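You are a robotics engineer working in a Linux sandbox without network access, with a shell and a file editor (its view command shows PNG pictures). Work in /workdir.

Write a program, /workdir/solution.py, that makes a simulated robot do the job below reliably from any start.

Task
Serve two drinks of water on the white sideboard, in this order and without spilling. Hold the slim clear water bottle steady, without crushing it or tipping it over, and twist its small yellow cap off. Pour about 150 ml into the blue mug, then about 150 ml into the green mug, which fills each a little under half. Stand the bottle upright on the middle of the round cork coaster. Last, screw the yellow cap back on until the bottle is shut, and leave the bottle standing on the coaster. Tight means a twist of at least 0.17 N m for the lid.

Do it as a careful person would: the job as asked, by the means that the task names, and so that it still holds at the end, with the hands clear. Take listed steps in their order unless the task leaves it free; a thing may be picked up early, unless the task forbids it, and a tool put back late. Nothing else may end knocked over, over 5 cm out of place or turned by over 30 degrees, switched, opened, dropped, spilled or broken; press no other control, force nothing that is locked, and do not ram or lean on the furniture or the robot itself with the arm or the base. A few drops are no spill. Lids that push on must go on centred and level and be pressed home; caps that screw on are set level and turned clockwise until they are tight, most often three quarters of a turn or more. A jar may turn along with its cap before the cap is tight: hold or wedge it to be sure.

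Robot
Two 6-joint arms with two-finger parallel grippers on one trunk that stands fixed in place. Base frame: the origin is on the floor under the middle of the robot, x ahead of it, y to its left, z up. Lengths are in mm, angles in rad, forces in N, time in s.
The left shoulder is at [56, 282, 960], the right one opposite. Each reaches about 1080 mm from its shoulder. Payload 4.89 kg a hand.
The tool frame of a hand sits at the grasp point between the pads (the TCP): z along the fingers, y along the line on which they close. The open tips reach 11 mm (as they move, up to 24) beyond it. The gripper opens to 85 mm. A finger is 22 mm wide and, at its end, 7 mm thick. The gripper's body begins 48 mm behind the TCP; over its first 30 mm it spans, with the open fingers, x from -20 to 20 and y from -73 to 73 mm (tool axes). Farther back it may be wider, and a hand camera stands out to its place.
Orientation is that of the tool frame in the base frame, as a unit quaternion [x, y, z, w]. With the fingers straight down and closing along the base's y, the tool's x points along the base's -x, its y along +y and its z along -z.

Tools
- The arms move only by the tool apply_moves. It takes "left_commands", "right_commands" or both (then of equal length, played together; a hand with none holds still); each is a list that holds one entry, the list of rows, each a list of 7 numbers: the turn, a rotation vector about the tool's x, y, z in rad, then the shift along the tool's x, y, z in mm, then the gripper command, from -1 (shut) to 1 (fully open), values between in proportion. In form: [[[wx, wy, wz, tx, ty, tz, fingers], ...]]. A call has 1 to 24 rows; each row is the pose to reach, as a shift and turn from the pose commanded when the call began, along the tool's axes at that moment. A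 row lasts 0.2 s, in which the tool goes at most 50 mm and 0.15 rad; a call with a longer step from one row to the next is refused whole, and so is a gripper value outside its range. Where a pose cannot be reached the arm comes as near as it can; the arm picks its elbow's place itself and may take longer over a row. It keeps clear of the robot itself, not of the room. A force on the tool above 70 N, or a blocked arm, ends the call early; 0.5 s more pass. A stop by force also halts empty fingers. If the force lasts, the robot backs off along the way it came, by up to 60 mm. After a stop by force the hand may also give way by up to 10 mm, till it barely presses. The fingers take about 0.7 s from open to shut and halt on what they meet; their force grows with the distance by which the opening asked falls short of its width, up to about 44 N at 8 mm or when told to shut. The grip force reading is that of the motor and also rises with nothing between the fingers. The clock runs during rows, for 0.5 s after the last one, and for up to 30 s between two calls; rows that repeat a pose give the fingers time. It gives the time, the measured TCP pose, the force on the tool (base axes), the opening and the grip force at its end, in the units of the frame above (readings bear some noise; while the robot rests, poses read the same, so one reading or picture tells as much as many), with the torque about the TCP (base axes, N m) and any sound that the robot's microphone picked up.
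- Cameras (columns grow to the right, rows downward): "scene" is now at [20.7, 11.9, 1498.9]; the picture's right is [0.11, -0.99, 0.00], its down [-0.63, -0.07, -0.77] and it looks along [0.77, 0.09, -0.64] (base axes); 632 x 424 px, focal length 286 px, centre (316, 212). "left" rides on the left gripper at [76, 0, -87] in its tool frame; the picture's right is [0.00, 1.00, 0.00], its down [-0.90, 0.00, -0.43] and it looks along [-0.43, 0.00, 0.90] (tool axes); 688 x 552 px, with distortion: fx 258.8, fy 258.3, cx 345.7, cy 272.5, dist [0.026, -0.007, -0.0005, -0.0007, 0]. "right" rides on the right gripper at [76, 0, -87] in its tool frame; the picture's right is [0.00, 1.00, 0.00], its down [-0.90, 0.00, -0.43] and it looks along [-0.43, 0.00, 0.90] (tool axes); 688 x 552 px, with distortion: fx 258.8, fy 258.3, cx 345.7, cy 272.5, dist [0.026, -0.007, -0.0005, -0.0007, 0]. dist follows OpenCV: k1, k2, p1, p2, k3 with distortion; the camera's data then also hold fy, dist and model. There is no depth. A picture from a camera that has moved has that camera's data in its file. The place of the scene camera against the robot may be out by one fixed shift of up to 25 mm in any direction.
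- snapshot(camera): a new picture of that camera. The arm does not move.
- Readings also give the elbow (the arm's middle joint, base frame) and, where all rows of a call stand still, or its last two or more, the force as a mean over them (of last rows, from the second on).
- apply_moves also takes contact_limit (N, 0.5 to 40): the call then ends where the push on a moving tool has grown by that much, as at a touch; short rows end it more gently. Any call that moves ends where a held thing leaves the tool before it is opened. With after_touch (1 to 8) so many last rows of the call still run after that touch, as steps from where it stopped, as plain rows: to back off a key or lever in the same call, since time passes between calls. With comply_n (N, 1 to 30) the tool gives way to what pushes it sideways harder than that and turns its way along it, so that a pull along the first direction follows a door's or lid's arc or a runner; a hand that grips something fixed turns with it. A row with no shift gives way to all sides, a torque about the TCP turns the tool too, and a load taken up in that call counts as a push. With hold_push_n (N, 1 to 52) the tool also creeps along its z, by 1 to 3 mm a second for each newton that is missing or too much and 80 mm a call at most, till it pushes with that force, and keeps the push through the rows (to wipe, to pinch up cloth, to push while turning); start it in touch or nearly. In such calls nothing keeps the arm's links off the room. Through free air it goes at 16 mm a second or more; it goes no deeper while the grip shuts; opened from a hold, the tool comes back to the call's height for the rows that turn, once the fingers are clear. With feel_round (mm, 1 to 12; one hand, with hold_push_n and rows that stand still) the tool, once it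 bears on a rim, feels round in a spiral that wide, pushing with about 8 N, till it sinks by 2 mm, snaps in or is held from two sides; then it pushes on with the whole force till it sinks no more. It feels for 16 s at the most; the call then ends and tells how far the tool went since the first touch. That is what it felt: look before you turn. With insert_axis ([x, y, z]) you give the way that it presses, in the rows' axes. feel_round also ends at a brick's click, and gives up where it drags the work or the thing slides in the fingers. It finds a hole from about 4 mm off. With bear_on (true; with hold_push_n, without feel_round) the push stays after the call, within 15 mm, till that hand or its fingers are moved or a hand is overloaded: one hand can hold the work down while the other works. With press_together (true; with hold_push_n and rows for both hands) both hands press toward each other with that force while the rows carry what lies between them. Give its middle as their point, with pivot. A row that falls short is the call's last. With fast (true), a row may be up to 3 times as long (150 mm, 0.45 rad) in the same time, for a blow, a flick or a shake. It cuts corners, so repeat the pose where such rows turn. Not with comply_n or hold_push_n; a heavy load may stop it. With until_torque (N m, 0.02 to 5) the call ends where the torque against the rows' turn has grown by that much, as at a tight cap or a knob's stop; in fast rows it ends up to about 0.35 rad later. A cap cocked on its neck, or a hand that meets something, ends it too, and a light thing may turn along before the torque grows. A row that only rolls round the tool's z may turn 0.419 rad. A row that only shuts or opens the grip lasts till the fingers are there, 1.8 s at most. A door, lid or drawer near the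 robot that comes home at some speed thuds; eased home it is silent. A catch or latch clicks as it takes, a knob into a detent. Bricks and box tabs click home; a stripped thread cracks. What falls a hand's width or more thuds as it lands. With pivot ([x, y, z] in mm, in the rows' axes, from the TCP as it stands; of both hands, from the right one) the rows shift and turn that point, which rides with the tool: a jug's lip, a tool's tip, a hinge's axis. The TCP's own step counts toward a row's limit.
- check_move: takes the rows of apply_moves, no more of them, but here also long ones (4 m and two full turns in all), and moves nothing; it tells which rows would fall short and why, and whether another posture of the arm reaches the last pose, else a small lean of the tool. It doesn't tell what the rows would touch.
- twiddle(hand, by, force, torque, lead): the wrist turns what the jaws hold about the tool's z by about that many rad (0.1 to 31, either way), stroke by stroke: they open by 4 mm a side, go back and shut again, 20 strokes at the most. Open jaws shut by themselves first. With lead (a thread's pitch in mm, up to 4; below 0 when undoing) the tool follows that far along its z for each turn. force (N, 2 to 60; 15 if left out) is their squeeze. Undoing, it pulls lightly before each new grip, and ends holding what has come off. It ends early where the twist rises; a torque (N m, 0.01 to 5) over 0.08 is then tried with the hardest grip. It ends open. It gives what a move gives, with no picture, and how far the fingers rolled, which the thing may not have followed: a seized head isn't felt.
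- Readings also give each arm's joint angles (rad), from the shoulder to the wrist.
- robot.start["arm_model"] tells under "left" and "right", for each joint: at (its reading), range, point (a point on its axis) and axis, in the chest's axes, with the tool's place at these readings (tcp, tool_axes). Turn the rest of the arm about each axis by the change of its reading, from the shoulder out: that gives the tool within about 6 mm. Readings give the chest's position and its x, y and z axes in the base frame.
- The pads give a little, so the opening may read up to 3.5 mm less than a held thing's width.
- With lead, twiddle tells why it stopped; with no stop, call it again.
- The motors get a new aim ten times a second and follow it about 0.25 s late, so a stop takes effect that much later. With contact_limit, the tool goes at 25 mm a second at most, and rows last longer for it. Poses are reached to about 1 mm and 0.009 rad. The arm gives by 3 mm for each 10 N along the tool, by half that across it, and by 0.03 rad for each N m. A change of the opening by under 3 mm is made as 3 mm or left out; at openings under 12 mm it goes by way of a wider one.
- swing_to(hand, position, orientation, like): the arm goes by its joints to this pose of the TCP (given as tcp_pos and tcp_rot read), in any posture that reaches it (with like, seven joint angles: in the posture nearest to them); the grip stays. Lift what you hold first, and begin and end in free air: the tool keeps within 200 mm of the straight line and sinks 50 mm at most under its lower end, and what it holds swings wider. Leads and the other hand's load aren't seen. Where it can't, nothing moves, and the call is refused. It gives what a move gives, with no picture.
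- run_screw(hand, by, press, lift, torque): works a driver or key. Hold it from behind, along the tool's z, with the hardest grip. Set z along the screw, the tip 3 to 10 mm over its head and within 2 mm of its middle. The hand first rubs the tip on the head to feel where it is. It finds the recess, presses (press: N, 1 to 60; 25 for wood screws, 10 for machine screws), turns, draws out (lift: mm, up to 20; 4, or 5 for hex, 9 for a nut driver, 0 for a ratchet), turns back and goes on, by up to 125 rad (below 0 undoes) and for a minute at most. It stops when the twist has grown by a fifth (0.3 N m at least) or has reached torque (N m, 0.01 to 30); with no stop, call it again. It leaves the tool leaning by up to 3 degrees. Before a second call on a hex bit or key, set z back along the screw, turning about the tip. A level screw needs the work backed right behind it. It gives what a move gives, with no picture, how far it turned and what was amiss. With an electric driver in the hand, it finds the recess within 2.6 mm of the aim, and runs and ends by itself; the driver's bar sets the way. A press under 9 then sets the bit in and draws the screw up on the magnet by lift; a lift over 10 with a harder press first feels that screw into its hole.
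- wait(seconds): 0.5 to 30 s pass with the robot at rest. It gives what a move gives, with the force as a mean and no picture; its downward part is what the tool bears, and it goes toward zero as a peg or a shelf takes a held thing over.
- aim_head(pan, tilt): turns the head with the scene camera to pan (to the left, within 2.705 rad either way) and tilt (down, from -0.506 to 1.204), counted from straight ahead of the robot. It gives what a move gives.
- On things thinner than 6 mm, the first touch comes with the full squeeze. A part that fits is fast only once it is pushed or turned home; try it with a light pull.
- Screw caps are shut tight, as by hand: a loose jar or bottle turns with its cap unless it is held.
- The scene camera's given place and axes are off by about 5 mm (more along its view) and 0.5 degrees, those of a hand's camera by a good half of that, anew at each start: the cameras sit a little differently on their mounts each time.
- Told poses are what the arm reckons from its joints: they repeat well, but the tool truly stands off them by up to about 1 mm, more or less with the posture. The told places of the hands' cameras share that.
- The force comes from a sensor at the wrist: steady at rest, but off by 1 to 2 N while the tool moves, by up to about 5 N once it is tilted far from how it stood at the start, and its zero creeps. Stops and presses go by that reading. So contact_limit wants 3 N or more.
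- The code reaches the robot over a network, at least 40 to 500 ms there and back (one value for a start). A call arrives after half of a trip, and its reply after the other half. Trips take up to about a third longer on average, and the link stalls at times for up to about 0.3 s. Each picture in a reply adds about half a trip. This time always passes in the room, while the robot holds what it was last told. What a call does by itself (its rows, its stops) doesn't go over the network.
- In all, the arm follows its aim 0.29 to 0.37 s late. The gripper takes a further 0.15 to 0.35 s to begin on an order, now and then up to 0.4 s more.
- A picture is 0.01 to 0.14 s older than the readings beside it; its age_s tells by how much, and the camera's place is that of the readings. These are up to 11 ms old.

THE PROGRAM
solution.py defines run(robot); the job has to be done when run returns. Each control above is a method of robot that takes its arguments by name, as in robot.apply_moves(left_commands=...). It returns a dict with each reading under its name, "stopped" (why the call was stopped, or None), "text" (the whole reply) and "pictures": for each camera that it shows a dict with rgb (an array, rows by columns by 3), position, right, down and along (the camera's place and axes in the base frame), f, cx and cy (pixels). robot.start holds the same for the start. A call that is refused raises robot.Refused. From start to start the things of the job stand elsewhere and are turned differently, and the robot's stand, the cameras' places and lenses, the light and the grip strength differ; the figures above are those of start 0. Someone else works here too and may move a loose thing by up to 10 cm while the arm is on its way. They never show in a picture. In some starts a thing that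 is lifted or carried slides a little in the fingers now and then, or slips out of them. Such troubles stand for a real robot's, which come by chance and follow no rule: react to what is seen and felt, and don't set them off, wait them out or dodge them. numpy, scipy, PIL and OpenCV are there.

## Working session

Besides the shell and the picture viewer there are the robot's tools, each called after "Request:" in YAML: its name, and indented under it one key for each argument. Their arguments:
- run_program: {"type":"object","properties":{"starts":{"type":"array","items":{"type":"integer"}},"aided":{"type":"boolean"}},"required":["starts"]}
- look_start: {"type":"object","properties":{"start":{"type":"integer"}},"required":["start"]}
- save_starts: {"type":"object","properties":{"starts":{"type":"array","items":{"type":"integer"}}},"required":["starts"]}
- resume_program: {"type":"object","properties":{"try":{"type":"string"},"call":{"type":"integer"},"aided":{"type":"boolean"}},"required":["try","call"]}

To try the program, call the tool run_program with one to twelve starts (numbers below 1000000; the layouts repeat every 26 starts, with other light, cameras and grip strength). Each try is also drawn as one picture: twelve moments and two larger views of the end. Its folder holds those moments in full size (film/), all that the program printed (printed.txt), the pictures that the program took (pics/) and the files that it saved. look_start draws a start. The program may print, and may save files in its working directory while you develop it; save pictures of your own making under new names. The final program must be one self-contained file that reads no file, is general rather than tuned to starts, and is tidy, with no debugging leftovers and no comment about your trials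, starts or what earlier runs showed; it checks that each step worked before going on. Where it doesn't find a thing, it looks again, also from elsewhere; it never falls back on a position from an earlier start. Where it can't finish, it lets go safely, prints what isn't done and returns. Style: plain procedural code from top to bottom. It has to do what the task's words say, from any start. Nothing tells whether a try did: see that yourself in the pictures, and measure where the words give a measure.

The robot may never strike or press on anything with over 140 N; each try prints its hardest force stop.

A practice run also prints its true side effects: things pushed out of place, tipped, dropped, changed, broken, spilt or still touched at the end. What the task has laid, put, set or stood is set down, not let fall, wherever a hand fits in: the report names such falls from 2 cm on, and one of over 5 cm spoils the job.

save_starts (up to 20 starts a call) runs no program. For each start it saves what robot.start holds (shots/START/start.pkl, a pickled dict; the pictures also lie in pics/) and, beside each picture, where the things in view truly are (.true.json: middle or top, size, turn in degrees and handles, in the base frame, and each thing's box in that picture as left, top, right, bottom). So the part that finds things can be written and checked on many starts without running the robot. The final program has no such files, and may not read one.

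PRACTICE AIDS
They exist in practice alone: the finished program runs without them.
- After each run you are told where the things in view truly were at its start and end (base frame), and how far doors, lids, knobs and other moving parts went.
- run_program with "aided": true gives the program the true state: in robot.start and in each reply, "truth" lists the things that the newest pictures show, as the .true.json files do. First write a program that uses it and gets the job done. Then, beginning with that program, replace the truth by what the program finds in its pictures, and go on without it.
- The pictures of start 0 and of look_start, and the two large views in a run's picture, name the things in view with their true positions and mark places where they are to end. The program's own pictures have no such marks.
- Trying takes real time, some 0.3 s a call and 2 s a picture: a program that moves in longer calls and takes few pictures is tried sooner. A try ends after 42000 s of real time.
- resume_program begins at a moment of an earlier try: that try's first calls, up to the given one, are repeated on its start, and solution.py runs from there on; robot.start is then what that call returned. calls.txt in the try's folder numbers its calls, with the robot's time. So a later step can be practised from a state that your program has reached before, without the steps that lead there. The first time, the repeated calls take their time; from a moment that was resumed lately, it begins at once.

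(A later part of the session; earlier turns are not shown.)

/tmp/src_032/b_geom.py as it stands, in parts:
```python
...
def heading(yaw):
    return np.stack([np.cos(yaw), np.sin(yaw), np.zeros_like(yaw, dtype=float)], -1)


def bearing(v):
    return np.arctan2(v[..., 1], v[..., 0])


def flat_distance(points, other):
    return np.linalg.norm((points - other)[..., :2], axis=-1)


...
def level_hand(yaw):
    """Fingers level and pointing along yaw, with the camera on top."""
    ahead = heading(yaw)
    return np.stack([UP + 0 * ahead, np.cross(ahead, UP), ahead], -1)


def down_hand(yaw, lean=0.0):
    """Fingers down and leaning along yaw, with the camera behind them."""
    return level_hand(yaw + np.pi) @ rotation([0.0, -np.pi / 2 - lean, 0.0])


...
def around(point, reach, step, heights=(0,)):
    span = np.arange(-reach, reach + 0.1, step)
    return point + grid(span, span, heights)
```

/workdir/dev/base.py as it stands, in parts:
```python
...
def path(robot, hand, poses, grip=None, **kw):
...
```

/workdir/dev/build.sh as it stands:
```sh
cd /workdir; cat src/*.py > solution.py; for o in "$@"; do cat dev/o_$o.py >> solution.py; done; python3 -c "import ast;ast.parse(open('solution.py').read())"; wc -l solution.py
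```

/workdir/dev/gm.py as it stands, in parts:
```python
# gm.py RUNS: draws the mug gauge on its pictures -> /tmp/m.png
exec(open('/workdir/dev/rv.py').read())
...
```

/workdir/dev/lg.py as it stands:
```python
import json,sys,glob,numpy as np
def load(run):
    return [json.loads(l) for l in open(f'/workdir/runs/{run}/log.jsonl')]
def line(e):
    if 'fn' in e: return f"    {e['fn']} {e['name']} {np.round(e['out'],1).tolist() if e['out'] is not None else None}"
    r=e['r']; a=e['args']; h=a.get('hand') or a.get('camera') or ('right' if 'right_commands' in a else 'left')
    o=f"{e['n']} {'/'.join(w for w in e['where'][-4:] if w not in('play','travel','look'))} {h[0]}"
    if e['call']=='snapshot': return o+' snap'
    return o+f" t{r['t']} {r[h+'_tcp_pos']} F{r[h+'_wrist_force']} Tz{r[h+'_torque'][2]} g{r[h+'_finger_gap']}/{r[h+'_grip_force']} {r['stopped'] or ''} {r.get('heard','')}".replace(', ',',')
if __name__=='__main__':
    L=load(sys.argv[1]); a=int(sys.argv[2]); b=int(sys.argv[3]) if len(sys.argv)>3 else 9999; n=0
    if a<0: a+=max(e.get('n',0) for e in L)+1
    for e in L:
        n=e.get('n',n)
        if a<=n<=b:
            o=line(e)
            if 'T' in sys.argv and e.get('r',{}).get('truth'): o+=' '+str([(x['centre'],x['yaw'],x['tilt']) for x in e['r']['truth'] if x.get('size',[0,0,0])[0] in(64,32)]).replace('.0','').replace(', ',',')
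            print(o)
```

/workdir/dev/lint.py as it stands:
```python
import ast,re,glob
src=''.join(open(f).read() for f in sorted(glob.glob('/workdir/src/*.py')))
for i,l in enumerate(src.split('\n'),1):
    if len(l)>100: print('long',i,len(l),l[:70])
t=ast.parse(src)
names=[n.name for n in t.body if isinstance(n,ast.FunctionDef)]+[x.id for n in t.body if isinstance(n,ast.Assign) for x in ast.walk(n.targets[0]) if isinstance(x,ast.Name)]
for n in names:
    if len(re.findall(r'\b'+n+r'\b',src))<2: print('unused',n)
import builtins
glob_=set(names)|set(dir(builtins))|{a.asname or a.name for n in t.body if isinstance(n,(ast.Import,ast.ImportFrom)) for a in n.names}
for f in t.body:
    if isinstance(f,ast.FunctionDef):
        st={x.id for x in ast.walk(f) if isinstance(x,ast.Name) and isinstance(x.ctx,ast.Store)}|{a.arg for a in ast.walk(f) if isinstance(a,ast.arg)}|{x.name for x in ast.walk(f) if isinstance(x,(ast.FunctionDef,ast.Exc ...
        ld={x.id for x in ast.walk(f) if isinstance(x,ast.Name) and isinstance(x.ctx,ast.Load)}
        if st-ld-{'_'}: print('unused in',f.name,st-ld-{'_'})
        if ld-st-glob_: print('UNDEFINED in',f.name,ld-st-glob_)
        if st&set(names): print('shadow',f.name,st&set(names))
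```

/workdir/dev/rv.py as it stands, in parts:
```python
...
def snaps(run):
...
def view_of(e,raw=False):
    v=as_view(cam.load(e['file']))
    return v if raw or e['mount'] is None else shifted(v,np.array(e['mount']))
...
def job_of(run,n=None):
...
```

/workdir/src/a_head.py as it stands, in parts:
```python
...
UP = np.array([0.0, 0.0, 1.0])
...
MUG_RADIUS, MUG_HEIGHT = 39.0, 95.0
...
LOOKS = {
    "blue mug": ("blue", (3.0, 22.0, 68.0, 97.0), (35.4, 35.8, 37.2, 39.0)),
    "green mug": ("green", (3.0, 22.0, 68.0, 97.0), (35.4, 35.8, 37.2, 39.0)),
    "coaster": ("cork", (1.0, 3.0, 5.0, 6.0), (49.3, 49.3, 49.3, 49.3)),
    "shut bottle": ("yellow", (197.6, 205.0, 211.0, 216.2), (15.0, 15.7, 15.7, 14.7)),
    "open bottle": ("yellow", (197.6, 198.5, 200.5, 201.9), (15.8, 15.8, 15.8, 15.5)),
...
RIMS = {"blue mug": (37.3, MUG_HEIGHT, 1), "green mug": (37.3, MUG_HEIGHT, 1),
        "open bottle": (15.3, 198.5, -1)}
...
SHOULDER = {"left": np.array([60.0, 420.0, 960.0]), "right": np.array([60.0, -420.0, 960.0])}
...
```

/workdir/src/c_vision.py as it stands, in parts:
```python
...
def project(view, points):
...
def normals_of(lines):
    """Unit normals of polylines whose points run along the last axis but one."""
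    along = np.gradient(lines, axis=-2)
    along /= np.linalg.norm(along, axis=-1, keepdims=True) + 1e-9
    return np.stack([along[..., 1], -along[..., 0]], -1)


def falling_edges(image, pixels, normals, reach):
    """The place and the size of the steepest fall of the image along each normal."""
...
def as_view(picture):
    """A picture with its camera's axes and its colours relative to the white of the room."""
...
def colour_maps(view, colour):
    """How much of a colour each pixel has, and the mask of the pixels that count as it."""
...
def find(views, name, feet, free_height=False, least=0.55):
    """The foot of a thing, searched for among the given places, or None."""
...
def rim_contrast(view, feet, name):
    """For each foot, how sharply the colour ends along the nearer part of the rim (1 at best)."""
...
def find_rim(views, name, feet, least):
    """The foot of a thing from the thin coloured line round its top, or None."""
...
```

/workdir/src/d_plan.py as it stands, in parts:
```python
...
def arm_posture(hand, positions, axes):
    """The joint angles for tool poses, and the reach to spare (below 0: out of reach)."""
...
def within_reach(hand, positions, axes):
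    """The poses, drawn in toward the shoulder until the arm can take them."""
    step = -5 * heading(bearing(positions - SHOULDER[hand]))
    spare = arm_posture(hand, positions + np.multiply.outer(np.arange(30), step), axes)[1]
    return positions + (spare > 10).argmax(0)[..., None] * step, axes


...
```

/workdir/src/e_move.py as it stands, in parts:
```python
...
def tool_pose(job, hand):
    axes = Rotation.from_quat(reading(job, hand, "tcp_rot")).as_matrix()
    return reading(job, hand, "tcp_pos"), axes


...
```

```bash
cd /workdir; cat > /tmp/d2.py <<'E'
exec(open('/workdir/dev/rv.py').read())
np.set_printoptions(precision=2)
D=[]
for run,n,V,foot,old in pickle.load(open('/tmp/neck.pkl','rb')):
    job=job_of(run,n); held=job['holder']
    A=tool_pose(job,'left')[1] if held else level_hand(0.)
    def ring(v,p):
        s=heading(bearing(v['position']-foot)+np.linspace(-1.9,1.9,60))
        return project(v,foot+p[:3]+UP*198.5+np.outer(s@A[:,1],A[:,1])*p[3]+np.outer(s@A[:,2],A[:,2])*(p[4] if held else p[3]))
    p=np.r_[(old-foot)[:2],0,16,16]
    for it in range(3):
        F=[]
        for v in V:
            P=ring(v,p); N=-normals_of(P); E,sz=falling_edges(colour_maps(v,'yellow')[0],P,N,3); F.append((v,E,N))
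        f=lambda p:np.concatenate([((ring(v,p)-E)*N).sum(1) for v,E,N in F]+[.01*(p[4:]-16)])
        p=least_squares(f,p,loss='soft_l1',f_scale=.3).x
    D.append((V,foot,foot+p[:3],bool(held)))
H=np.array([d[3] for d in D])
for r,h in ((15.3,198.5),(15.8,200),(16.1,200.5),(16.4,201)):
    RIMS['open bottle']=(r,h,-1); R=[]
    for V,foot,ref,held in D:
        feet=around(foot,14,.5); c=sum(rim_contrast(v,feet,'open bottle') for v in V)
        a=find_rim(V,'open bottle',feet,.1); b=find_rim(V,'open bottle',around(a,4,.5,np.arange(-4,5)),.1)
        R.append((c.max(),flat_distance(b,ref),(b-foot)[2]))
    R=np.array(R)
    for k in (H,~H): print(r,h,'contrast min/med',R[k,0].min().round(2),np.median(R[k,0]).round(2),'err rms/max',np.sqrt((R[k,1]**2).mean()).round(2),R[k,1].max().round(2),'dz',R[k,2].mean().round(1),R[k,2].std().round(1))
E
python3 /tmp/d2.py | head; cat > /tmp/d3.py <<'E'
exec(open('/workdir/dev/rv.py').read())
for run in sorted(os.listdir('runs')):
    if run<'025' or not os.path.exists(f'runs/{run}/log.jsonl'): continue
    try: S=[e for e in snaps(run) if 'reach_round_bottle' in e['where'] and 'look_again' in e['where'] and e['job']['bottle']=='open bottle']
    except Exception as x: continue
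    for a,b in list(zip(S[::2],S[1::2]))[:3]:
        job=job_of(run,b['n']+1); V=[view_of(a),view_of(b)]; foot=job['places']['open bottle']; o=[]
        for r,h in ((15.3,198.5),(16.1,200.5)):
            RIMS['open bottle']=(r,h,-1)
            feet=around(foot,120,2.5); c=sum(rim_contrast(v,feet,'open bottle') for v in V); near=flat_distance(feet,foot)<12
            c2=sum(rim_contrast(v,around(foot,6,1.5),'open bottle') for v in V)
            o.append('near %.2f wide %.2f false %.2f'%(c2.max(),c[near].max(),c[~near].max()))
        print(run[:3],run[-3:],b['n'],a['where'][-2][:6],' | '.join(o))
E
python3 /tmp/d3.py | head -50
```

```text
15.3 198.5 contrast min/med 0.82 1.39 err rms/max 0.2 0.37 dz -0.0 1.5
15.3 198.5 contrast min/med 0.32 0.83 err rms/max 0.49 0.81 dz -1.8 1.6
15.8 200 contrast min/med 1.22 1.53 err rms/max 0.16 0.3 dz -0.1 1.4
15.8 200 contrast min/med 0.88 1.35 err rms/max 0.12 0.26 dz -1.0 1.4
16.1 200.5 contrast min/med 1.27 1.5 err rms/max 0.19 0.55 dz 0.0 1.5
16.1 200.5 contrast min/med 1.22 1.53 err rms/max 0.09 0.16 dz -0.8 1.3
16.4 201 contrast min/med 1.2 1.43 err rms/max 0.26 0.82 dz 0.1 1.6
16.4 201 contrast min/med 1.4 1.6 err rms/max 0.07 0.12 dz -0.6 1.3
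025 195 68 look_a near 1.36 wide 1.36 false 0.77 | near 0.97 wide 0.97 false 0.70
025 195 74 look_a near 1.48 wide 1.48 false 1.05 | near 1.39 wide 1.39 false 1.08
025 195 148 look_a near 1.65 wide 1.65 false 0.75 | near 1.49 wide 1.45 false 0.94
025 207 114 look_a near 1.45 wide 1.45 false 0.68 | near 0.91 wide 0.91 false 0.68
025 207 119 look_a near 1.34 wide 1.34 false 0.72 | near 0.95 wide 0.83 false 0.67
026 194 81 look_a near 1.40 wide 1.40 false 0.74 | near 1.04 wide 1.04 false 0.82
026 194 87 look_a near 1.16 wide 1.16 false 0.57 | near 0.83 wide 0.82 false 0.71
027 194 81 look_a near 1.31 wide 1.31 false 0.76 | near 0.91 wide 0.91 false 0.81
027 194 87 look_a near 1.07 wide 1.07 false 0.54 | near 0.79 wide 0.81 false 0.60
027 194 139 look_a near 1.52 wide 1.52 false 0.71 | near 0.91 wide 0.91 false 0.71
027 207 93 look_a near 1.53 wide 1.53 false 0.53 | near 1.26 wide 1.26 false 0.64
027 207 98 look_a near 1.15 wide 1.15 false 0.61 | near 1.10 wide 1.09 false 0.56
031 220 82 look_a near 1.01 wide 1.00 false 0.82 | near 0.65 wide 0.73 false 0.90
031 220 88 look_a near 1.41 wide 1.41 false 0.61 | near 1.28 wide 1.20 false 0.61
031 220 180 look_a near 0.90 wide 0.90 false 0.71 | near 0.73 wide 0.71 false 0.71
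031 221 80 look_a near 1.56 wide 1.56 false 0.72 | near 1.40 wide 1.40 false 0.74
031 221 86 look_a near 1.54 wide 1.54 false 1.11 | near 1.65 wide 1.65 false 0.99
031 231 103 look_a near 1.51 wide 1.51 false 0.94 | near 1.44 wide 1.42 false 0.79
031 231 108 look_a near 1.55 wide 1.55 false 0.60 | near 1.57 wide 1.57 false 0.56
031 232 147 look_a near 1.20 wide 1.20 false 0.68 | near 0.68 wide 0.68 false 0.66
031 232 151 look_a near 0.90 wide 0.90 false 0.58 | near 0.87 wide 0.87 false 0.56
031 233 94 look_a near 1.57 wide 1.57 false 0.65 | near 1.19 wide 1.12 false 0.67
031 233 99 look_a near 1.38 wide 1.33 false 0.75 | near 1.36 wide 1.09 false 0.71
032 243 118 look_a near 1.59 wide 1.59 false 0.76 | near 1.67 wide 1.64 false 0.76
032 243 127 look_a near 1.56 wide 1.53 false 0.83 | near 1.58 wide 1.58 false 0.82
032 243 137 look_a near 1.67 wide 1.63 false 0.80 | near 1.69 wide 1.69 false 0.80
034 254 109 look_a near 1.60 wide 1.57 false 0.75 | near 1.55 wide 1.44 false 0.75
034 254 113 look_a near 1.57 wide 1.53 false 0.73 | near 1.49 wide 1.47 false 0.75
034 272 83 look_a near 1.43 wide 1.43 false 0.74 | near 1.06 wide 1.01 false 0.78
034 272 89 look_a near 1.13 wide 1.13 false 0.62 | near 0.89 wide 0.81 false 0.59
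034 272 151 look_a near 1.34 wide 1.34 false 0.70 | near 0.81 wide 0.81 false 0.67
034 273 80 look_a near 1.49 wide 1.49 false 0.76 | near 1.30 wide 1.30 false 0.76
034 273 86 look_a near 1.49 wide 1.49 false 1.00 | near 1.42 wide 1.42 false 1.02
034 283 119 look_a near 0.96 wide 0.96 false 0.83 | near 0.72 wide 0.73 false 0.69
034 283 124 look_a near 0.98 wide 0.98 false 0.55 | near 0.79 wide 0.70 false 0.54
034 285 102 look_a near 1.46 wide 1.46 false 0.72 | near 0.91 wide 0.88 false 0.72
034 285 107 look_a near 1.39 wide 1.39 false 0.72 | near 0.92 wide 0.92 false 0.69
```

```bash
cd /workdir; cat > /tmp/e.py <<'E'
import sys; sys.path.insert(0,'dev'); from sub import sub,rep
rep('a','# Circles at which that colour ends','# Boxes in the frame','''# Circles at which a colour ends: colour, radius, height, and the side that it lies on (1: outside).
RIMS = {
    "blue mug": ("blue", 37.3, MUG_HEIGHT, 1),
    "green mug": ("green", 37.3, MUG_HEIGHT, 1),
    "far neck": ("yellow", 15.3, 198.5, -1),
    "near neck": ("yellow", 16.0, 200.3, -1),
}

''')
sub('c','''    radius, height, side = RIMS[name]
    amount, mask = colour_maps(view, LOOKS[name][0])
''','''    colour, radius, height, side = RIMS[name]
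    amount, mask = colour_maps(view, colour)
''')
sub('f','''        feet = (find_rim(views, name, *search) for''','''        feet = (find_rim(views, "far neck", *search) for''')
sub('i','''    elif (foot := find_rim(views, "open bottle", around(foot, 14, 0.5), 0.5)) is not None:
        foot = find_rim(views, "open bottle", around(foot, 4, 0.5, np.arange(-4, 5)), 0.5)''','''    elif (foot := find_rim(views, "near neck", around(foot, 14, 1, (-3, 0, 3)), 0.6)) is not None:
        foot = find_rim(views, "near neck", around(foot, 4, 0.5, np.arange(-4, 5)), 0.6)''')
sub('d','''    step = -5 * heading(bearing(positions - SHOULDER[hand]))
    spare = arm_posture(hand, positions + np.multiply.outer(np.arange(30), step), axes)[1]
    return positions + (spare > 10).argmax(0)[..., None] * step, axes''','''    inward, pulls = -heading(bearing(positions - SHOULDER[hand])), np.r_[0:120:5, 120:330:30]
    spare = arm_posture(hand, positions + np.multiply.outer(pulls, inward), axes)[1]
    return positions + pulls[(spare > 10).argmax(0)][..., None] * inward, axes''')
E
python3 /tmp/e.py; python3 - <<'E' | head
s=open('/tmp/d2.py').read()
s=s[:s.index('for r,h in')]+'''
R=[]
for V,foot,ref,held in D:
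    feet=around(foot,14,1,(-3,0,3)); c=sum(rim_contrast(v,feet,'near neck') for v in V)
    a=find_rim(V,'near neck',feet,.6); b=find_rim(V,'near neck',around(a,4,.5,np.arange(-4,5)),.6)
    R.append((c.max(),flat_distance(b,ref),(b-foot)[2]))
R=np.array(R)
for k in (H,~H): print('contrast min/med',R[k,0].min().round(2),np.median(R[k,0]).round(2),'err rms/max',np.sqrt((R[k,1]**2).mean()).round(2),R[k,1].max().round(2),'dz',R[k,2].mean().round(1),R[k,2].std().round(1))
print(within_reach('right',np.array([985,-447,1195.]),down_hand(1.,.15))[0])
'''
exec(s)
E
```

```text
contrast min/med 1.27 1.5 err rms/max 0.18 0.49 dz 0.0 1.6
contrast min/med 1.23 1.45 err rms/max 0.1 0.17 dz -0.8 1.4
[ 835.06 -442.62 1195.  ]
```

```bash
cd /workdir; cp -r src /tmp/src_034; sh dev/build.sh; python3 dev/lint.py | head; awk 'length>100' solution.py | head; grep -n "print(" solution.py
```

```text
1721 solution.py
unused in hold_firmly {'foot'}
unused in free_bottle_hand {'foot'}
1322:        print(f"The level in the {name} is not to be seen; going by the bottle's tilt.")
1334:    print(f"The {name} holds about {job['served'][name]:.0f} ml.")
1681:        print(f"Trouble: {trouble}")
1706:        print("Not done:", ", ".join(step[0] for step in steps))
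```

View /workdir/runs/034_start284/film.png

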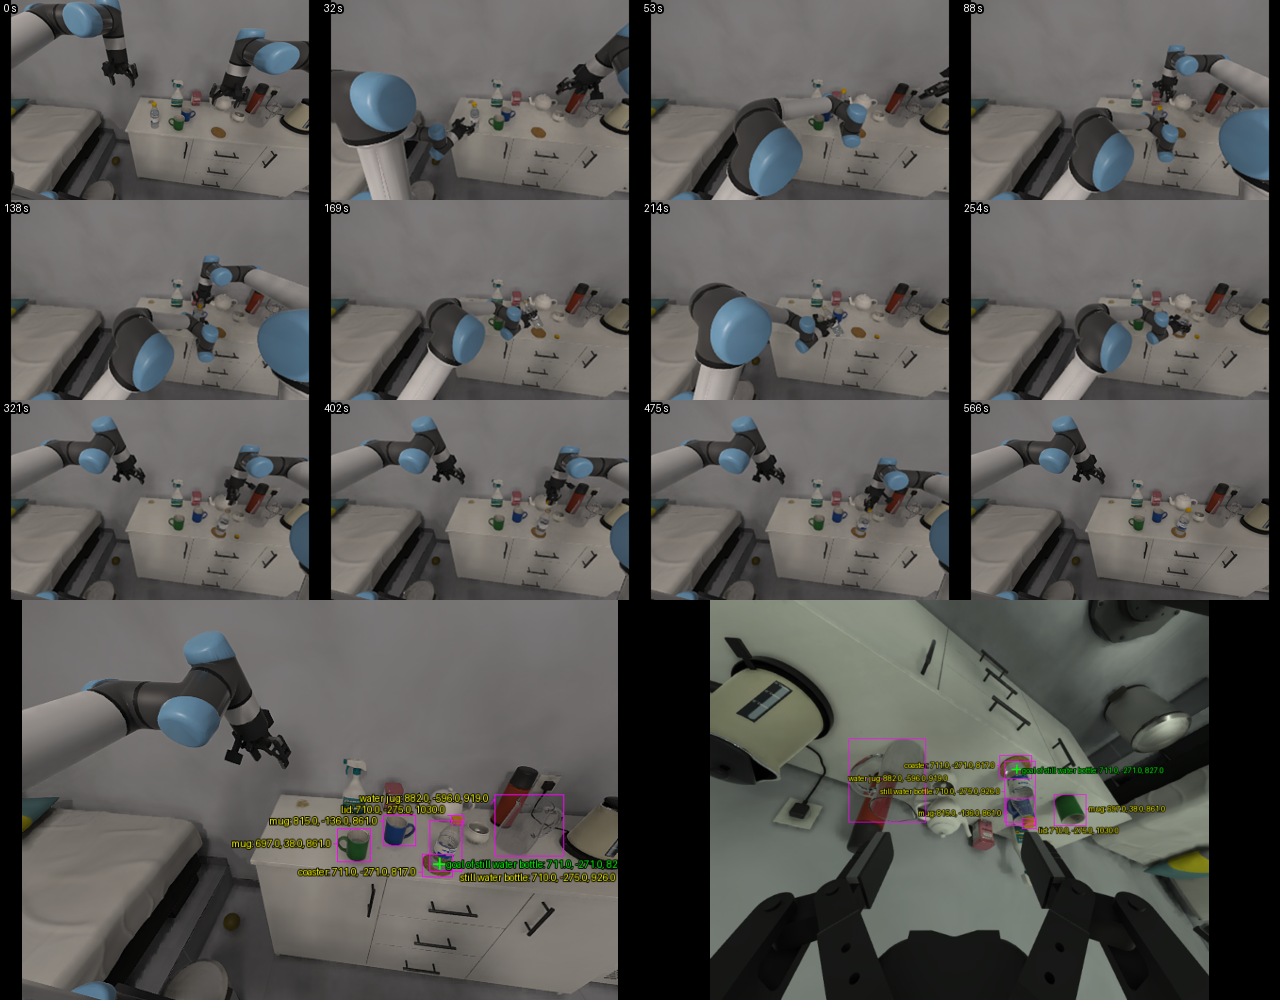

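Request:
run_program:
  starts: [1000,1001,1002,1003,1004,1005,1006,1007,1008,1009,1010,1011]

```text
start 1000: the program ran to its end; ended at 554 s after 284 calls; force stops 0; side effects: none; picture: runs/035_start1000/film.png
truly, at the start (base frame, mm): still water bottle middle [930.0, 1.0, 924.0], turned 83.0 degrees; mug middle [798.0, -79.0, 865.0], turned 177.0 degrees; mug middle [766.0, -243.0, 865.0], turned 33.0 degrees; coaster middle [643.0, -565.0, 820.0], turned 141.0 degrees
truly, at the end (base frame, mm): still water bottle middle [647.0, -566.0, 930.0], turned 85.0 degrees; mug middle [856.0, -62.0, 865.0], turned 172.0 degrees; mug middle [766.0, -243.0, 865.0], turned 33.0 degrees; coaster middle [644.0, -565.0, 820.0], turned 139.0 degrees; lid middle [647.0, -566.0, 1034.0], turned -29.0 degrees; spray bottle trigger middle [917.0, -149.0, 1043.0], turned to -0.0 degrees (shut 0.0, open 20.0)
truly, parts that move: spray bottle trigger turns from 0 (shut) to 20 (open) degrees: -0 at the start, -0 to -0 on the way, -0 at the end; top sideboard drawer slides from 0 (shut) to 338 (open) mm: 0 at the start, 0 to 0 on the way, 0 at the end
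Trouble: the bottle slid down as it was lifted
Trouble: the bottle slid down as it was lifted
The blue mug holds about 155 ml.
The green mug holds about 147 ml.

start 1001: the program ran to its end; ended at 787 s after 351 calls; force stops 0; side effects: none; picture: runs/035_start1001/film.png
truly, at the start (base frame, mm): still water bottle middle [876.0, 370.0, 921.0], turned 105.0 degrees; mug middle [711.0, 351.0, 862.0], turned -12.0 degrees; mug middle [828.0, 28.0, 862.0], turned -157.0 degrees; coaster middle [772.0, -280.0, 818.0], turned 157.0 degrees
truly, at the end (base frame, mm): still water bottle middle [774.0, -281.0, 927.0], turned 31.0 degrees; mug middle [711.0, 351.0, 862.0], turned -12.0 degrees; mug middle [828.0, 28.0, 862.0], turned -157.0 degrees; coaster middle [773.0, -279.0, 818.0], turned 154.0 degrees; lid middle [774.0, -281.0, 1031.0], turned 1.0 degrees
truly, parts that move: spray bottle trigger turns from 0 (shut) to 20 (open) degrees: -0 at the start, -0 to -0 on the way, -0 at the end; top sideboard drawer slides from 0 (shut) to 338 (open) mm: 0 at the start, 0 to 0 on the way, 0 at the end; left sideboard door turns from 0 (shut) to 108 (open) degrees: 0 at the start, 0 to 0 on the way, 0 at the end
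The blue mug holds about 154 ml.
The green mug holds about 147 ml.
Trouble: the cap has slid in the fingers
Trouble: the cap has slid in the fingers

start 1002: the program ran to its end; ended at 502 s after 265 calls; force stops 0; side effects: none; picture: runs/035_start1002/film.png
truly, at the start (base frame, mm): still water bottle middle [914.0, 91.0, 920.0], turned 64.0 degrees; mug middle [736.0, 115.0, 861.0], turned -168.0 degrees; mug middle [820.0, -108.0, 861.0], turned 0.0 degrees; coaster middle [789.0, -217.0, 817.0], turned -177.0 degrees
truly, at the end (base frame, mm): still water bottle middle [790.0, -218.0, 926.0], turned 133.0 degrees; mug middle [736.0, 115.0, 861.0], turned -168.0 degrees; mug middle [820.0, -108.0, 861.0], turned 0.0 degrees; coaster middle [789.0, -217.0, 817.0], turned -177.0 degrees; water jug middle [756.0, -694.0, 919.0], turned -94.0 degrees; lid middle [790.0, -218.0, 1030.0], turned 166.0 degrees; sugar bowl lid middle [782.0, -535.0, 850.0], turned -4.0 degrees; sugar bowl middle [782.0, -535.0, 846.0], turned -4.0 degrees
truly, parts that move: spray bottle trigger turns from 0 (shut) to 20 (open) degrees: -0 at the start, -0 to -0 on the way, -0 at the end; top sideboard drawer slides from 0 (shut) to 338 (open) mm: 0 at the start, 0 to 0 on the way, 0 at the end
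Trouble: stopped in row 7 (left hand): the held thing left the tool; the commanded pose is now the measured one
Trouble: the bottle slid down as it was lifted
The blue mug holds about 151 ml.
The green mug holds about 148 ml.

start 1003: the program ran to its end; ended at 350 s after 174 calls; force stops 0; side effects: none; picture: runs/035_start1003/film.png
truly, at the start (base frame, mm): still water bottle middle [893.0, 354.0, 923.0], turned -5.0 degrees; mug middle [744.0, 26.0, 864.0], turned 5.0 degrees; mug middle [872.0, -118.0, 864.0], turned 2.0 degrees; coaster middle [798.0, -251.0, 819.0], turned 115.0 degrees; lid middle [893.0, 354.0, 1026.0], turned -5.0 degrees
truly, at the end (base frame, mm): still water bottle middle [798.0, -251.0, 929.0], turned -36.0 degrees; mug middle [744.0, 26.0, 864.0], turned 5.0 degrees; mug middle [872.0, -118.0, 864.0], turned 2.0 degrees; coaster middle [798.0, -251.0, 819.0], turned 115.0 degrees; water jug middle [851.0, -582.0, 921.0], turned -85.0 degrees; lid middle [798.0, -251.0, 1032.0], turned 67.0 degrees
truly, parts that move: spray bottle trigger turns from 0 (shut) to 20 (open) degrees: -0 at the start, -0 to -0 on the way, -0 at the end; top sideboard drawer slides from 0 (shut) to 338 (open) mm: 0 at the start, 0 to 0 on the way, 0 at the end
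The blue mug holds about 149 ml.
The green mug holds about 152 ml.

start 1004: the program ran to its end; ended at 407 s after 204 calls; force stops 0; side effects: none; picture: runs/035_start1004/film.png
truly, at the start (base frame, mm): still water bottle middle [747.0, 296.0, 924.0], turned 118.0 degrees; mug middle [865.0, 138.0, 865.0], turned 144.0 degrees; mug middle [731.0, 15.0, 865.0], turned 100.0 degrees; coaster middle [744.0, -178.0, 820.0], turned 132.0 degrees; lid middle [747.0, 296.0, 1027.0], turned 118.0 degrees
truly, at the end (base frame, mm): still water bottle middle [746.0, -176.0, 930.0], turned 102.0 degrees; mug middle [865.0, 138.0, 865.0], turned 144.0 degrees; mug middle [731.0, 15.0, 865.0], turned 100.0 degrees; coaster middle [744.0, -178.0, 820.0], turned 132.0 degrees; lid middle [746.0, -176.0, 1033.0], turned 138.0 degrees; water jug middle [830.0, -632.0, 922.0], turned -89.0 degrees
truly, parts that move: spray bottle trigger turns from 0 (shut) to 20 (open) degrees: -0 at the start, -0 to -0 on the way, -0 at the end; top sideboard drawer slides from 0 (shut) to 338 (open) mm: 0 at the start, 0 to 0 on the way, 0 at the end
The blue mug holds about 151 ml.
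The green mug holds about 146 ml.

start 1005: the program ran to its end; ended at 387 s after 187 calls; force stops 0; side effects: none; picture: runs/035_start1005/film.png
truly, at the start (base frame, mm): still water bottle middle [685.0, 441.0, 936.0], turned -127.0 degrees; mug middle [803.0, 301.0, 877.0], turned -168.0 degrees; mug middle [790.0, 140.0, 877.0], turned -131.0 degrees; coaster middle [868.0, -11.0, 832.0], turned 13.0 degrees; lid middle [685.0, 441.0, 1039.0], turned -127.0 degrees
truly, at the end (base frame, mm): still water bottle middle [869.0, -12.0, 942.0], turned -156.0 degrees; mug middle [803.0, 301.0, 877.0], turned -168.0 degrees; mug middle [790.0, 140.0, 877.0], turned -131.0 degrees; coaster middle [868.0, -11.0, 832.0], turned 13.0 degrees; spray bottle trigger middle [962.0, 173.0, 1055.0], turned to -0.0 degrees (shut 0.0, open 20.0); water jug middle [844.0, -476.0, 934.0], turned -84.0 degrees
truly, parts that move: spray bottle trigger turns from 0 (shut) to 20 (open) degrees: -0 at the start, -0 to -0 on the way, -0 at the end; top sideboard drawer slides from 0 (shut) to 338 (open) mm: 0 at the start, 0 to 0 on the way, 0 at the end
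The blue mug holds about 153 ml.
The green mug holds about 145 ml.

start 1006: the program ran to its end; ended at 328 s after 174 calls; force stops 0; side effects: none; picture: runs/035_start1006/film.png
truly, at the start (base frame, mm): still water bottle middle [634.0, 148.0, 931.0], turned -43.0 degrees; mug middle [675.0, -48.0, 872.0], turned -32.0 degrees; mug middle [848.0, 34.0, 872.0], turned 66.0 degrees; coaster middle [760.0, -198.0, 827.0], turned 166.0 degrees; lid middle [634.0, 149.0, 1034.0], turned -43.0 degrees
truly, at the end (base frame, mm): still water bottle middle [762.0, -199.0, 937.0], turned -26.0 degrees; mug middle [675.0, -48.0, 872.0], turned -32.0 degrees; mug middle [848.0, 34.0, 872.0], turned 66.0 degrees; coaster middle [760.0, -198.0, 827.0], turned 166.0 degrees; water jug middle [701.0, -704.0, 929.0], turned -93.0 degrees; sugar bowl lid middle [724.0, -545.0, 861.0], turned -3.0 degrees; sugar bowl middle [724.0, -545.0, 857.0], turned -3.0 degrees; teapot lid middle [875.0, -467.0, 953.0], turned -93.0 degrees; lid middle [762.0, -199.0, 1041.0], turned -21.0 degrees; flask cup middle [898.0, -768.0, 1056.0], turned -93.0 degrees
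truly, parts that move: spray bottle trigger turns from 0 (shut) to 20 (open) degrees: -0 at the start, -0 to -0 on the way, -0 at the end; top sideboard drawer slides from 0 (shut) to 338 (open) mm: 0 at the start, 0 to 0 on the way, 0 at the end
solution.py:461: RuntimeWarning: divide by zero encountered in divide
  link = link * (flip / sine)[..., None]
solution.py:461: RuntimeWarning: invalid value encountered in multiply
  link = link * (flip / sine)[..., None]
The blue mug holds about 149 ml.
The green mug holds about 152 ml.

start 1007: the program ran to its end; ended at 339 s after 172 calls; force stops 0; side effects: none; picture: runs/035_start1007/film.png
truly, at the start (base frame, mm): still water bottle middle [720.0, 110.0, 920.0], turned 64.0 degrees; mug middle [875.0, 56.0, 861.0], turned -123.0 degrees; mug middle [856.0, -193.0, 861.0], turned 88.0 degrees; coaster middle [721.0, -91.0, 817.0], turned 102.0 degrees; lid middle [720.0, 110.0, 1024.0], turned 64.0 degrees
truly, at the end (base frame, mm): still water bottle middle [717.0, -90.0, 926.0], turned 51.0 degrees; mug middle [875.0, 56.0, 861.0], turned -123.0 degrees; mug middle [856.0, -193.0, 861.0], turned 88.0 degrees; coaster middle [721.0, -91.0, 817.0], turned 102.0 degrees; lid middle [717.0, -90.0, 1030.0], turned 92.0 degrees; teapot lid middle [896.0, -487.0, 943.0], turned -97.0 degrees; sugar bowl lid middle [741.0, -556.0, 850.0], turned -7.0 degrees; sugar bowl middle [741.0, -556.0, 846.0], turned -7.0 degrees
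truly, parts that move: spray bottle trigger turns from 0 (shut) to 20 (open) degrees: -0 at the start, -0 to -0 on the way, -0 at the end; top sideboard drawer slides from 0 (shut) to 338 (open) mm: 0 at the start, 0 to 0 on the way, 0 at the end
The blue mug holds about 158 ml.
The green mug holds about 145 ml.

start 1008: the program ran to its end; ended at 402 s after 182 calls; force stops 0; side effects: none; picture: runs/035_start1008/film.png
truly, at the start (base frame, mm): still water bottle middle [838.0, 118.0, 924.0], turned -57.0 degrees; mug middle [1028.0, 167.0, 865.0], turned -28.0 degrees; mug middle [757.0, -208.0, 865.0], turned 59.0 degrees; coaster middle [730.0, -19.0, 821.0], turned -177.0 degrees
truly, at the end (base frame, mm): still water bottle middle [731.0, -20.0, 930.0], turned -79.0 degrees; mug middle [1028.0, 167.0, 865.0], turned -28.0 degrees; mug middle [757.0, -208.0, 865.0], turned 59.0 degrees; coaster middle [731.0, -19.0, 821.0], turned -177.0 degrees; lid middle [731.0, -20.0, 1034.0], turned -35.0 degrees
truly, parts that move: spray bottle trigger turns from 0 (shut) to 20 (open) degrees: -0 at the start, -0 to -0 on the way, -0 at the end; top sideboard drawer slides from 0 (shut) to 338 (open) mm: 0 at the start, 0 to 0 on the way, 0 at the end; kettle lid turns from 0 (shut) to 82 (open) degrees: -0 at the start, -0 to -0 on the way, -0 at the end
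The blue mug holds about 156 ml.
The green mug holds about 144 ml.

start 1009: the program ran to its end; ended at 410 s after 236 calls; force stops 0; side effects: none; picture: runs/035_start1009/film.png
truly, at the start (base frame, mm): still water bottle middle [1013.0, 306.0, 934.0], turned 10.0 degrees; mug middle [877.0, 117.0, 875.0], turned 110.0 degrees; mug middle [873.0, -98.0, 875.0], turned 68.0 degrees; coaster middle [718.0, 12.0, 830.0], turned 92.0 degrees
truly, at the end (base frame, mm): still water bottle middle [719.0, 12.0, 940.0], turned -17.0 degrees; mug middle [877.0, 117.0, 875.0], turned 110.0 degrees; mug middle [873.0, -98.0, 875.0], turned 68.0 degrees; coaster middle [718.0, 11.0, 830.0], turned 92.0 degrees; lid middle [719.0, 12.0, 1043.0], turned 27.0 degrees
truly, parts that move: spray bottle trigger turns from 0 (shut) to 20 (open) degrees: -0 at the start, -0 to -0 on the way, -0 at the end; top sideboard drawer slides from 0 (shut) to 338 (open) mm: 0 at the start, 0 to 0 on the way, 0 at the end
Trouble: the bottle slid down as it was lifted
The blue mug holds about 149 ml.
The green mug holds about 155 ml.

start 1010: the program ran to its end; ended at 344 s after 177 calls; force stops 0; side effects: none; picture: runs/035_start1010/film.png
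truly, at the start (base frame, mm): still water bottle middle [923.0, 257.0, 934.0], turned -134.0 degrees; mug middle [784.0, 135.0, 875.0], turned -27.0 degrees; mug middle [776.0, -34.0, 875.0], turned -135.0 degrees; coaster middle [822.0, -215.0, 831.0], turned -77.0 degrees
truly, at the end (base frame, mm): still water bottle middle [825.0, -216.0, 940.0], turned -164.0 degrees; mug middle [784.0, 135.0, 875.0], turned -27.0 degrees; mug middle [776.0, -34.0, 875.0], turned -135.0 degrees; coaster middle [823.0, -215.0, 831.0], turned -77.0 degrees; water jug middle [865.0, -627.0, 933.0], turned -87.0 degrees
truly, parts that move: spray bottle trigger turns from 0 (shut) to 20 (open) degrees: -0 at the start, -0 to -0 on the way, -0 at the end; top sideboard drawer slides from 0 (shut) to 338 (open) mm: 0 at the start, 0 to 0 on the way, 0 at the end
The blue mug holds about 154 ml.
The green mug holds about 151 ml.

start 1011: the program ran to its end; ended at 401 s after 202 calls; force stops 0; side effects: none; picture: runs/035_start1011/film.png
truly, at the start (base frame, mm): still water bottle middle [733.0, 276.0, 917.0], turned 165.0 degrees; mug middle [809.0, 70.0, 858.0], turned 34.0 degrees; mug middle [808.0, -81.0, 858.0], turned 80.0 degrees; coaster middle [837.0, -390.0, 814.0], turned -143.0 degrees; lid middle [733.0, 276.0, 1021.0], turned 165.0 degrees
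truly, at the end (base frame, mm): still water bottle middle [836.0, -391.0, 923.0], turned 120.0 degrees; mug middle [809.0, 70.0, 858.0], turned 34.0 degrees; mug middle [808.0, -81.0, 858.0], turned 80.0 degrees; coaster middle [837.0, -389.0, 814.0], turned -144.0 degrees; lid middle [836.0, -391.0, 1027.0], turned 153.0 degrees
truly, parts that move: spray bottle trigger turns from 0 (shut) to 20 (open) degrees: -0 at the start, -0 to -0 on the way, -0 at the end; top sideboard drawer slides from 0 (shut) to 338 (open) mm: 0 at the start, 0 to 0 on the way, 0 at the end
The blue mug holds about 151 ml.
The green mug holds about 141 ml.
```

```bash
cd /workdir; for r in 021 025 027 031 032 034 035; do echo $r $(ls -d runs/${r}_* | wc -l) runs: $(grep -l "slid down\|held thing left" runs/${r}_*/printed.txt | sed 's/.*start//; s/\/.*//' | tr '\n' ' '); done; head -c 1200 runs/035_start1000/calls.txt; ls runs/035_start1000/pics | head -6; cat > /tmp/d.py <<'E'
exec(open('/workdir/dev/rv.py').read())
run='035_start1000'
for f in sorted(glob.glob(f'runs/{run}/pics/*.png')):
    if 'scene' in f: continue
    v=as_view(cam.load(f)); p=find([v],'blue mug',around(np.array([840,-70,817.5]),110,2.5))
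    if p is not None: print(os.path.basename(f)[:5],p[:2].round(),'d%.0f'%np.linalg.norm(p-v['position']),end=' | ')
E
python3 /tmp/d.py | head -c 3500
```

```text
021 4 runs: 111
025 4 runs: 195 207
027 4 runs:
031 12 runs:
032 12 runs:
034 12 runs: 254 277
035 12 runs: 1000 1002 1009
1 2.4 s apply_moves
2 4.3 s apply_moves
3 4.4 s snapshot
4 4.7 s snapshot
5 6.8 s apply_moves
6 8.8 s apply_moves
7 8.9 s snapshot
8 9.1 s snapshot
9 14.7 s snapshot
10 14.8 s snapshot
11 17.3 s apply_moves
12 19.5 s apply_moves
13 19.6 s snapshot
14 21.0 s apply_moves
15 23.8 s apply_moves
16 23.9 s snapshot
17 26.6 s apply_moves
18 28.3 s apply_moves
19 32.0 s swing_to
20 35.4 s apply_moves
21 35.5 s snapshot
22 35.7 s snapshot
23 42.4 s apply_moves
24 42.5 s snapshot
25 45.1 s apply_moves
26 45.2 s snapshot
27 46.7 s apply_moves
28 48.5 s apply_moves
29 49.8 s wait
30 52.2 s apply_moves
31 53.5 s wait
32 53.6 s snapshot
33 53.9 s snapshot
34 57.0 s apply_moves
35 57.1 s snapshot
36 57.4 s snapshot
37 59.1 s apply_moves
38 60.5 s apply_moves
39 63.4 s apply_moves
40 65.1 s apply_moves
41 67.1 s apply_moves
42 71.0 s apply_moves
43 74.8 s swing_to
44 74.9 s snapshot
45 75.1 s snapshot
46 79.3 s swing_to
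47 82.7 s apply_moves
48 82.7 s snapshot
49 82.9 s snapshot
50 89.7 s apply_moves
51 89.8 s snapshot
52 92.3 s apply_moves
53 92.4 s snapshot
54 93.9 s apply_moves
55 95.7 s apply_moves
56 97.0 s wait
57 99.0 s apply_moves
58 100.3 s wait
59 100.4 s snapshot
60 100.7 s snapshot
61 000_left.json
000_left.png
000_right.json
000_right.png
000_scene.json
000_scene.png
000_l [812. -80.] d775 | 003_l [810. -79.] d689 | 004_r [812. -81.] d615 | 008_l [812. -80.] d607 | 009_r [812. -79.] d545 | 010_l [812. -80.] d607 | 012_r [812. -80.] d545 | 027_r [813. -81.] d636 | 055_l [811. -79.] d687 | 056_r [813. -81.] d636 | 061_r [813. -81.] d636 | 087_l [811. -79.] d687 | 088_r [813. -81.] d636 | 093_r [813. -81.] d636 | 131_r [872. -63.] d427 | 134_r [875. -67.] d389 | 158_l [870. -62.] d851 | 159_r [871. -66.] d652 | 160_l [870. -62.] d851 | 161_r [871. -66.] d652 | 168_r [871. -65.] d681 | 187_r [871. -66.] d681 | 199_r [871. -66.] d681 | 207_r [872. -64.] d884 | 219_r [872. -64.] d884 | 221_l [873. -60.] d440 | 224_l [873. -60.] d437 | 231_l [868. -63.] d709 | 232_r [872. -64.] d885 | 237_l [868. -63.] d709 | 240_r [872. -67.] d496 | 242_r [873. -66.] d442 | 249_r [873. -66.] d442 | 251_r [872. -67.] d455 | 255_l [868. -63.] d709 | 277_l [870. -61.] d851 | 278_r [870. -66.] d652 | 324_l [870. -62.] d852 | 325_r [871. -66.] d652 | 
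```

```bash
cd /workdir; cat > /tmp/d.py <<'E'
exec(open('/workdir/dev/rv.py').read())
run='035_start1000'; T=[]
for f in sorted(glob.glob(f'runs/{run}/pics/*.png')):
    n=int(os.path.basename(f)[:3])
    if 93<=n<=134:
        v=as_view(cam.load(f)); im=np.array(Image.open(f).convert('RGB'))
        for p,c in (([812,-80,912],(255,0,0)),([872,-64,912],(255,255,0))):
            for q in project(v,np.array(p)+39*heading(np.linspace(0,6.28,24))): cv2.circle(im,tuple(int(k) for k in np.clip(q,-99,999)),2,c,-1)
        im=cv2.resize(im,(413,331)); cv2.putText(im,os.path.basename(f)[:5],(4,16),0,.6,(255,0,0),2); T.append(im)
print(len(T)); T=T[:16]; T+=[0*T[0]]*(-len(T)%4)
Image.fromarray(np.vstack([np.hstack(T[i:i+4]) for i in range(0,len(T),4)])).save('/tmp/m.png')
E
python3 /tmp/d.py | head
```

```text
13
```

View /tmp/m.png

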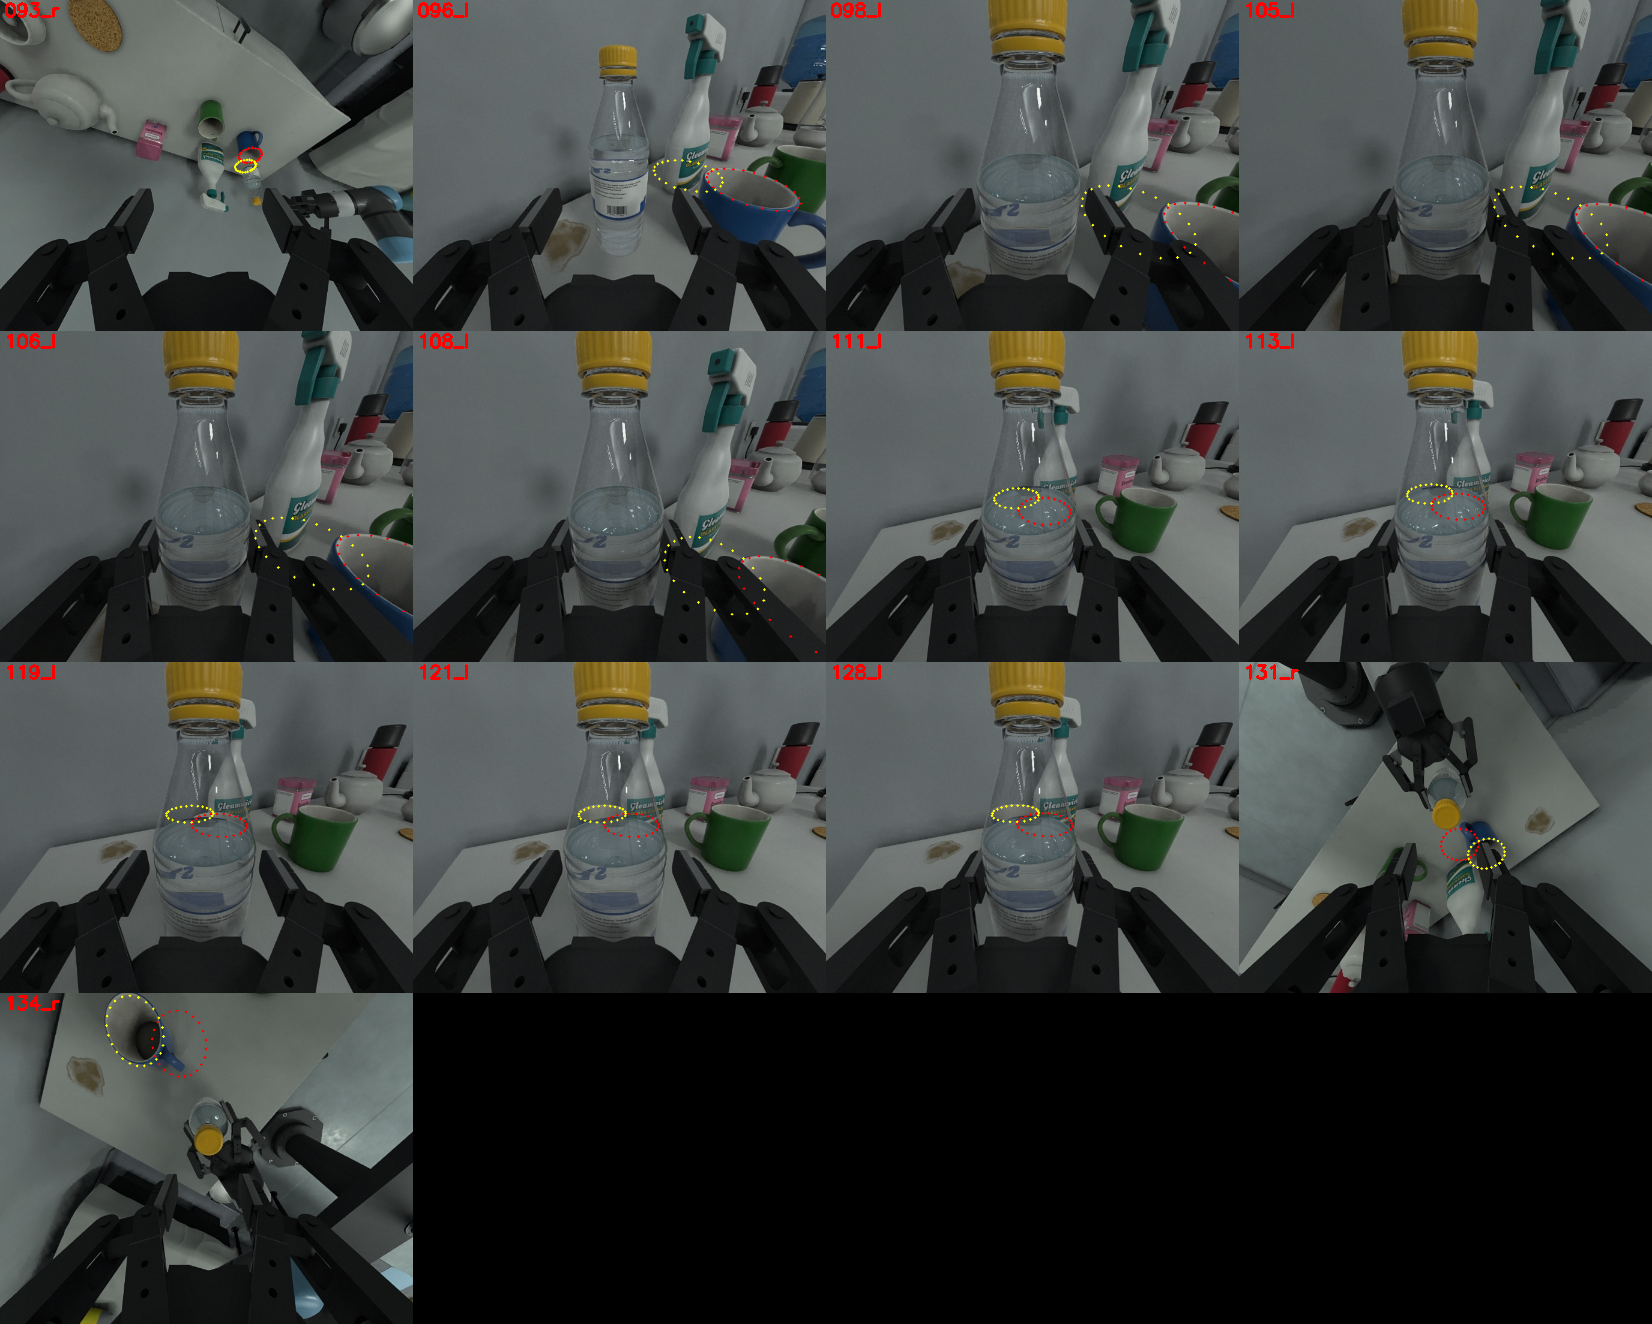

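```bash
cd /workdir; cp solution.py /tmp/solution_035.py; cat > /tmp/e.py <<'E'
import sys; sys.path.insert(0,'dev'); from sub import sub,rep
sub('d','    sine = np.linalg.norm(link, axis=-1)\n','    sine = np.linalg.norm(link, axis=-1) + 1e-9\n')
sub('d','np.arccos(-side * (fingers * across).sum(-1))','np.arctan2(sine, -side * (fingers * across).sum(-1))')
E
python3 /tmp/e.py; sh dev/build.sh; python3 dev/lint.py | head; diff /tmp/solution_035.py solution.py; python3 -W error - <<'E' | head
import numpy as np
a={};b={}; exec(open('/tmp/solution_035.py').read(),a); exec(open('/workdir/solution.py').read(),b)
P=np.random.rand(500,3)*[400,800,400]+[600,-400,850]; y=np.random.randn(500)
for ax in (b['level_hand'](y),b['down_hand'](y,.3)):
    for h in ('left','right'): print(abs(a['arm_posture'](h,P,ax)[0]-b['arm_posture'](h,P,ax)[0]).max())
print(b['arm_posture']('left',np.array([400.,420,950]),b['level_hand'](0.)))
E
grep -n -i "truth\|open(\|pickle\|json\|sleep\|trial\|debug\|TODO" solution.py | head
```

```text
1721 solution.py
unused in hold_firmly {'foot'}
unused in free_bottle_hand {'foot'}
460c460
<     sine = np.linalg.norm(link, axis=-1)
---
>     sine = np.linalg.norm(link, axis=-1) + 1e-9
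469c469
<     bend = flip * np.arccos(-side * (fingers * across).sum(-1))
---
>     bend = flip * np.arctan2(sine, -side * (fingers * across).sum(-1))
4.5157681505259006e-07
2.2146506695186474e-07
1.0356325859384174e-08
5.191786459080028e-09
(array([-1.57079633e+00,  3.14159265e+00,  0.00000000e+00,  3.14159265e+00,
        4.71238898e+00, -1.00000012e-09, -0.00000000e+00]), np.float64(-152.0))Exception ignored in: <_io.FileIO name='/tmp/solution_035.py' mode='rb' closefd=True>
Traceback (most recent call last):
  File "<stdin>", line 2, in <module>
ResourceWarning: unclosed file <_io.TextIOWrapper name='/tmp/solution_035.py' mode='r' encoding='UTF-8'>
Exception ignored in: <_io.FileIO name='/workdir/solution.py' mode='rb' closefd=True>
Traceback (most recent call last):
  File "<stdin>", line 2, in <module>
ResourceWarning: unclosed file <_io.TextIOWrapper name='/workdir/solution.py' mode='r' encoding='UTF-8'>
```

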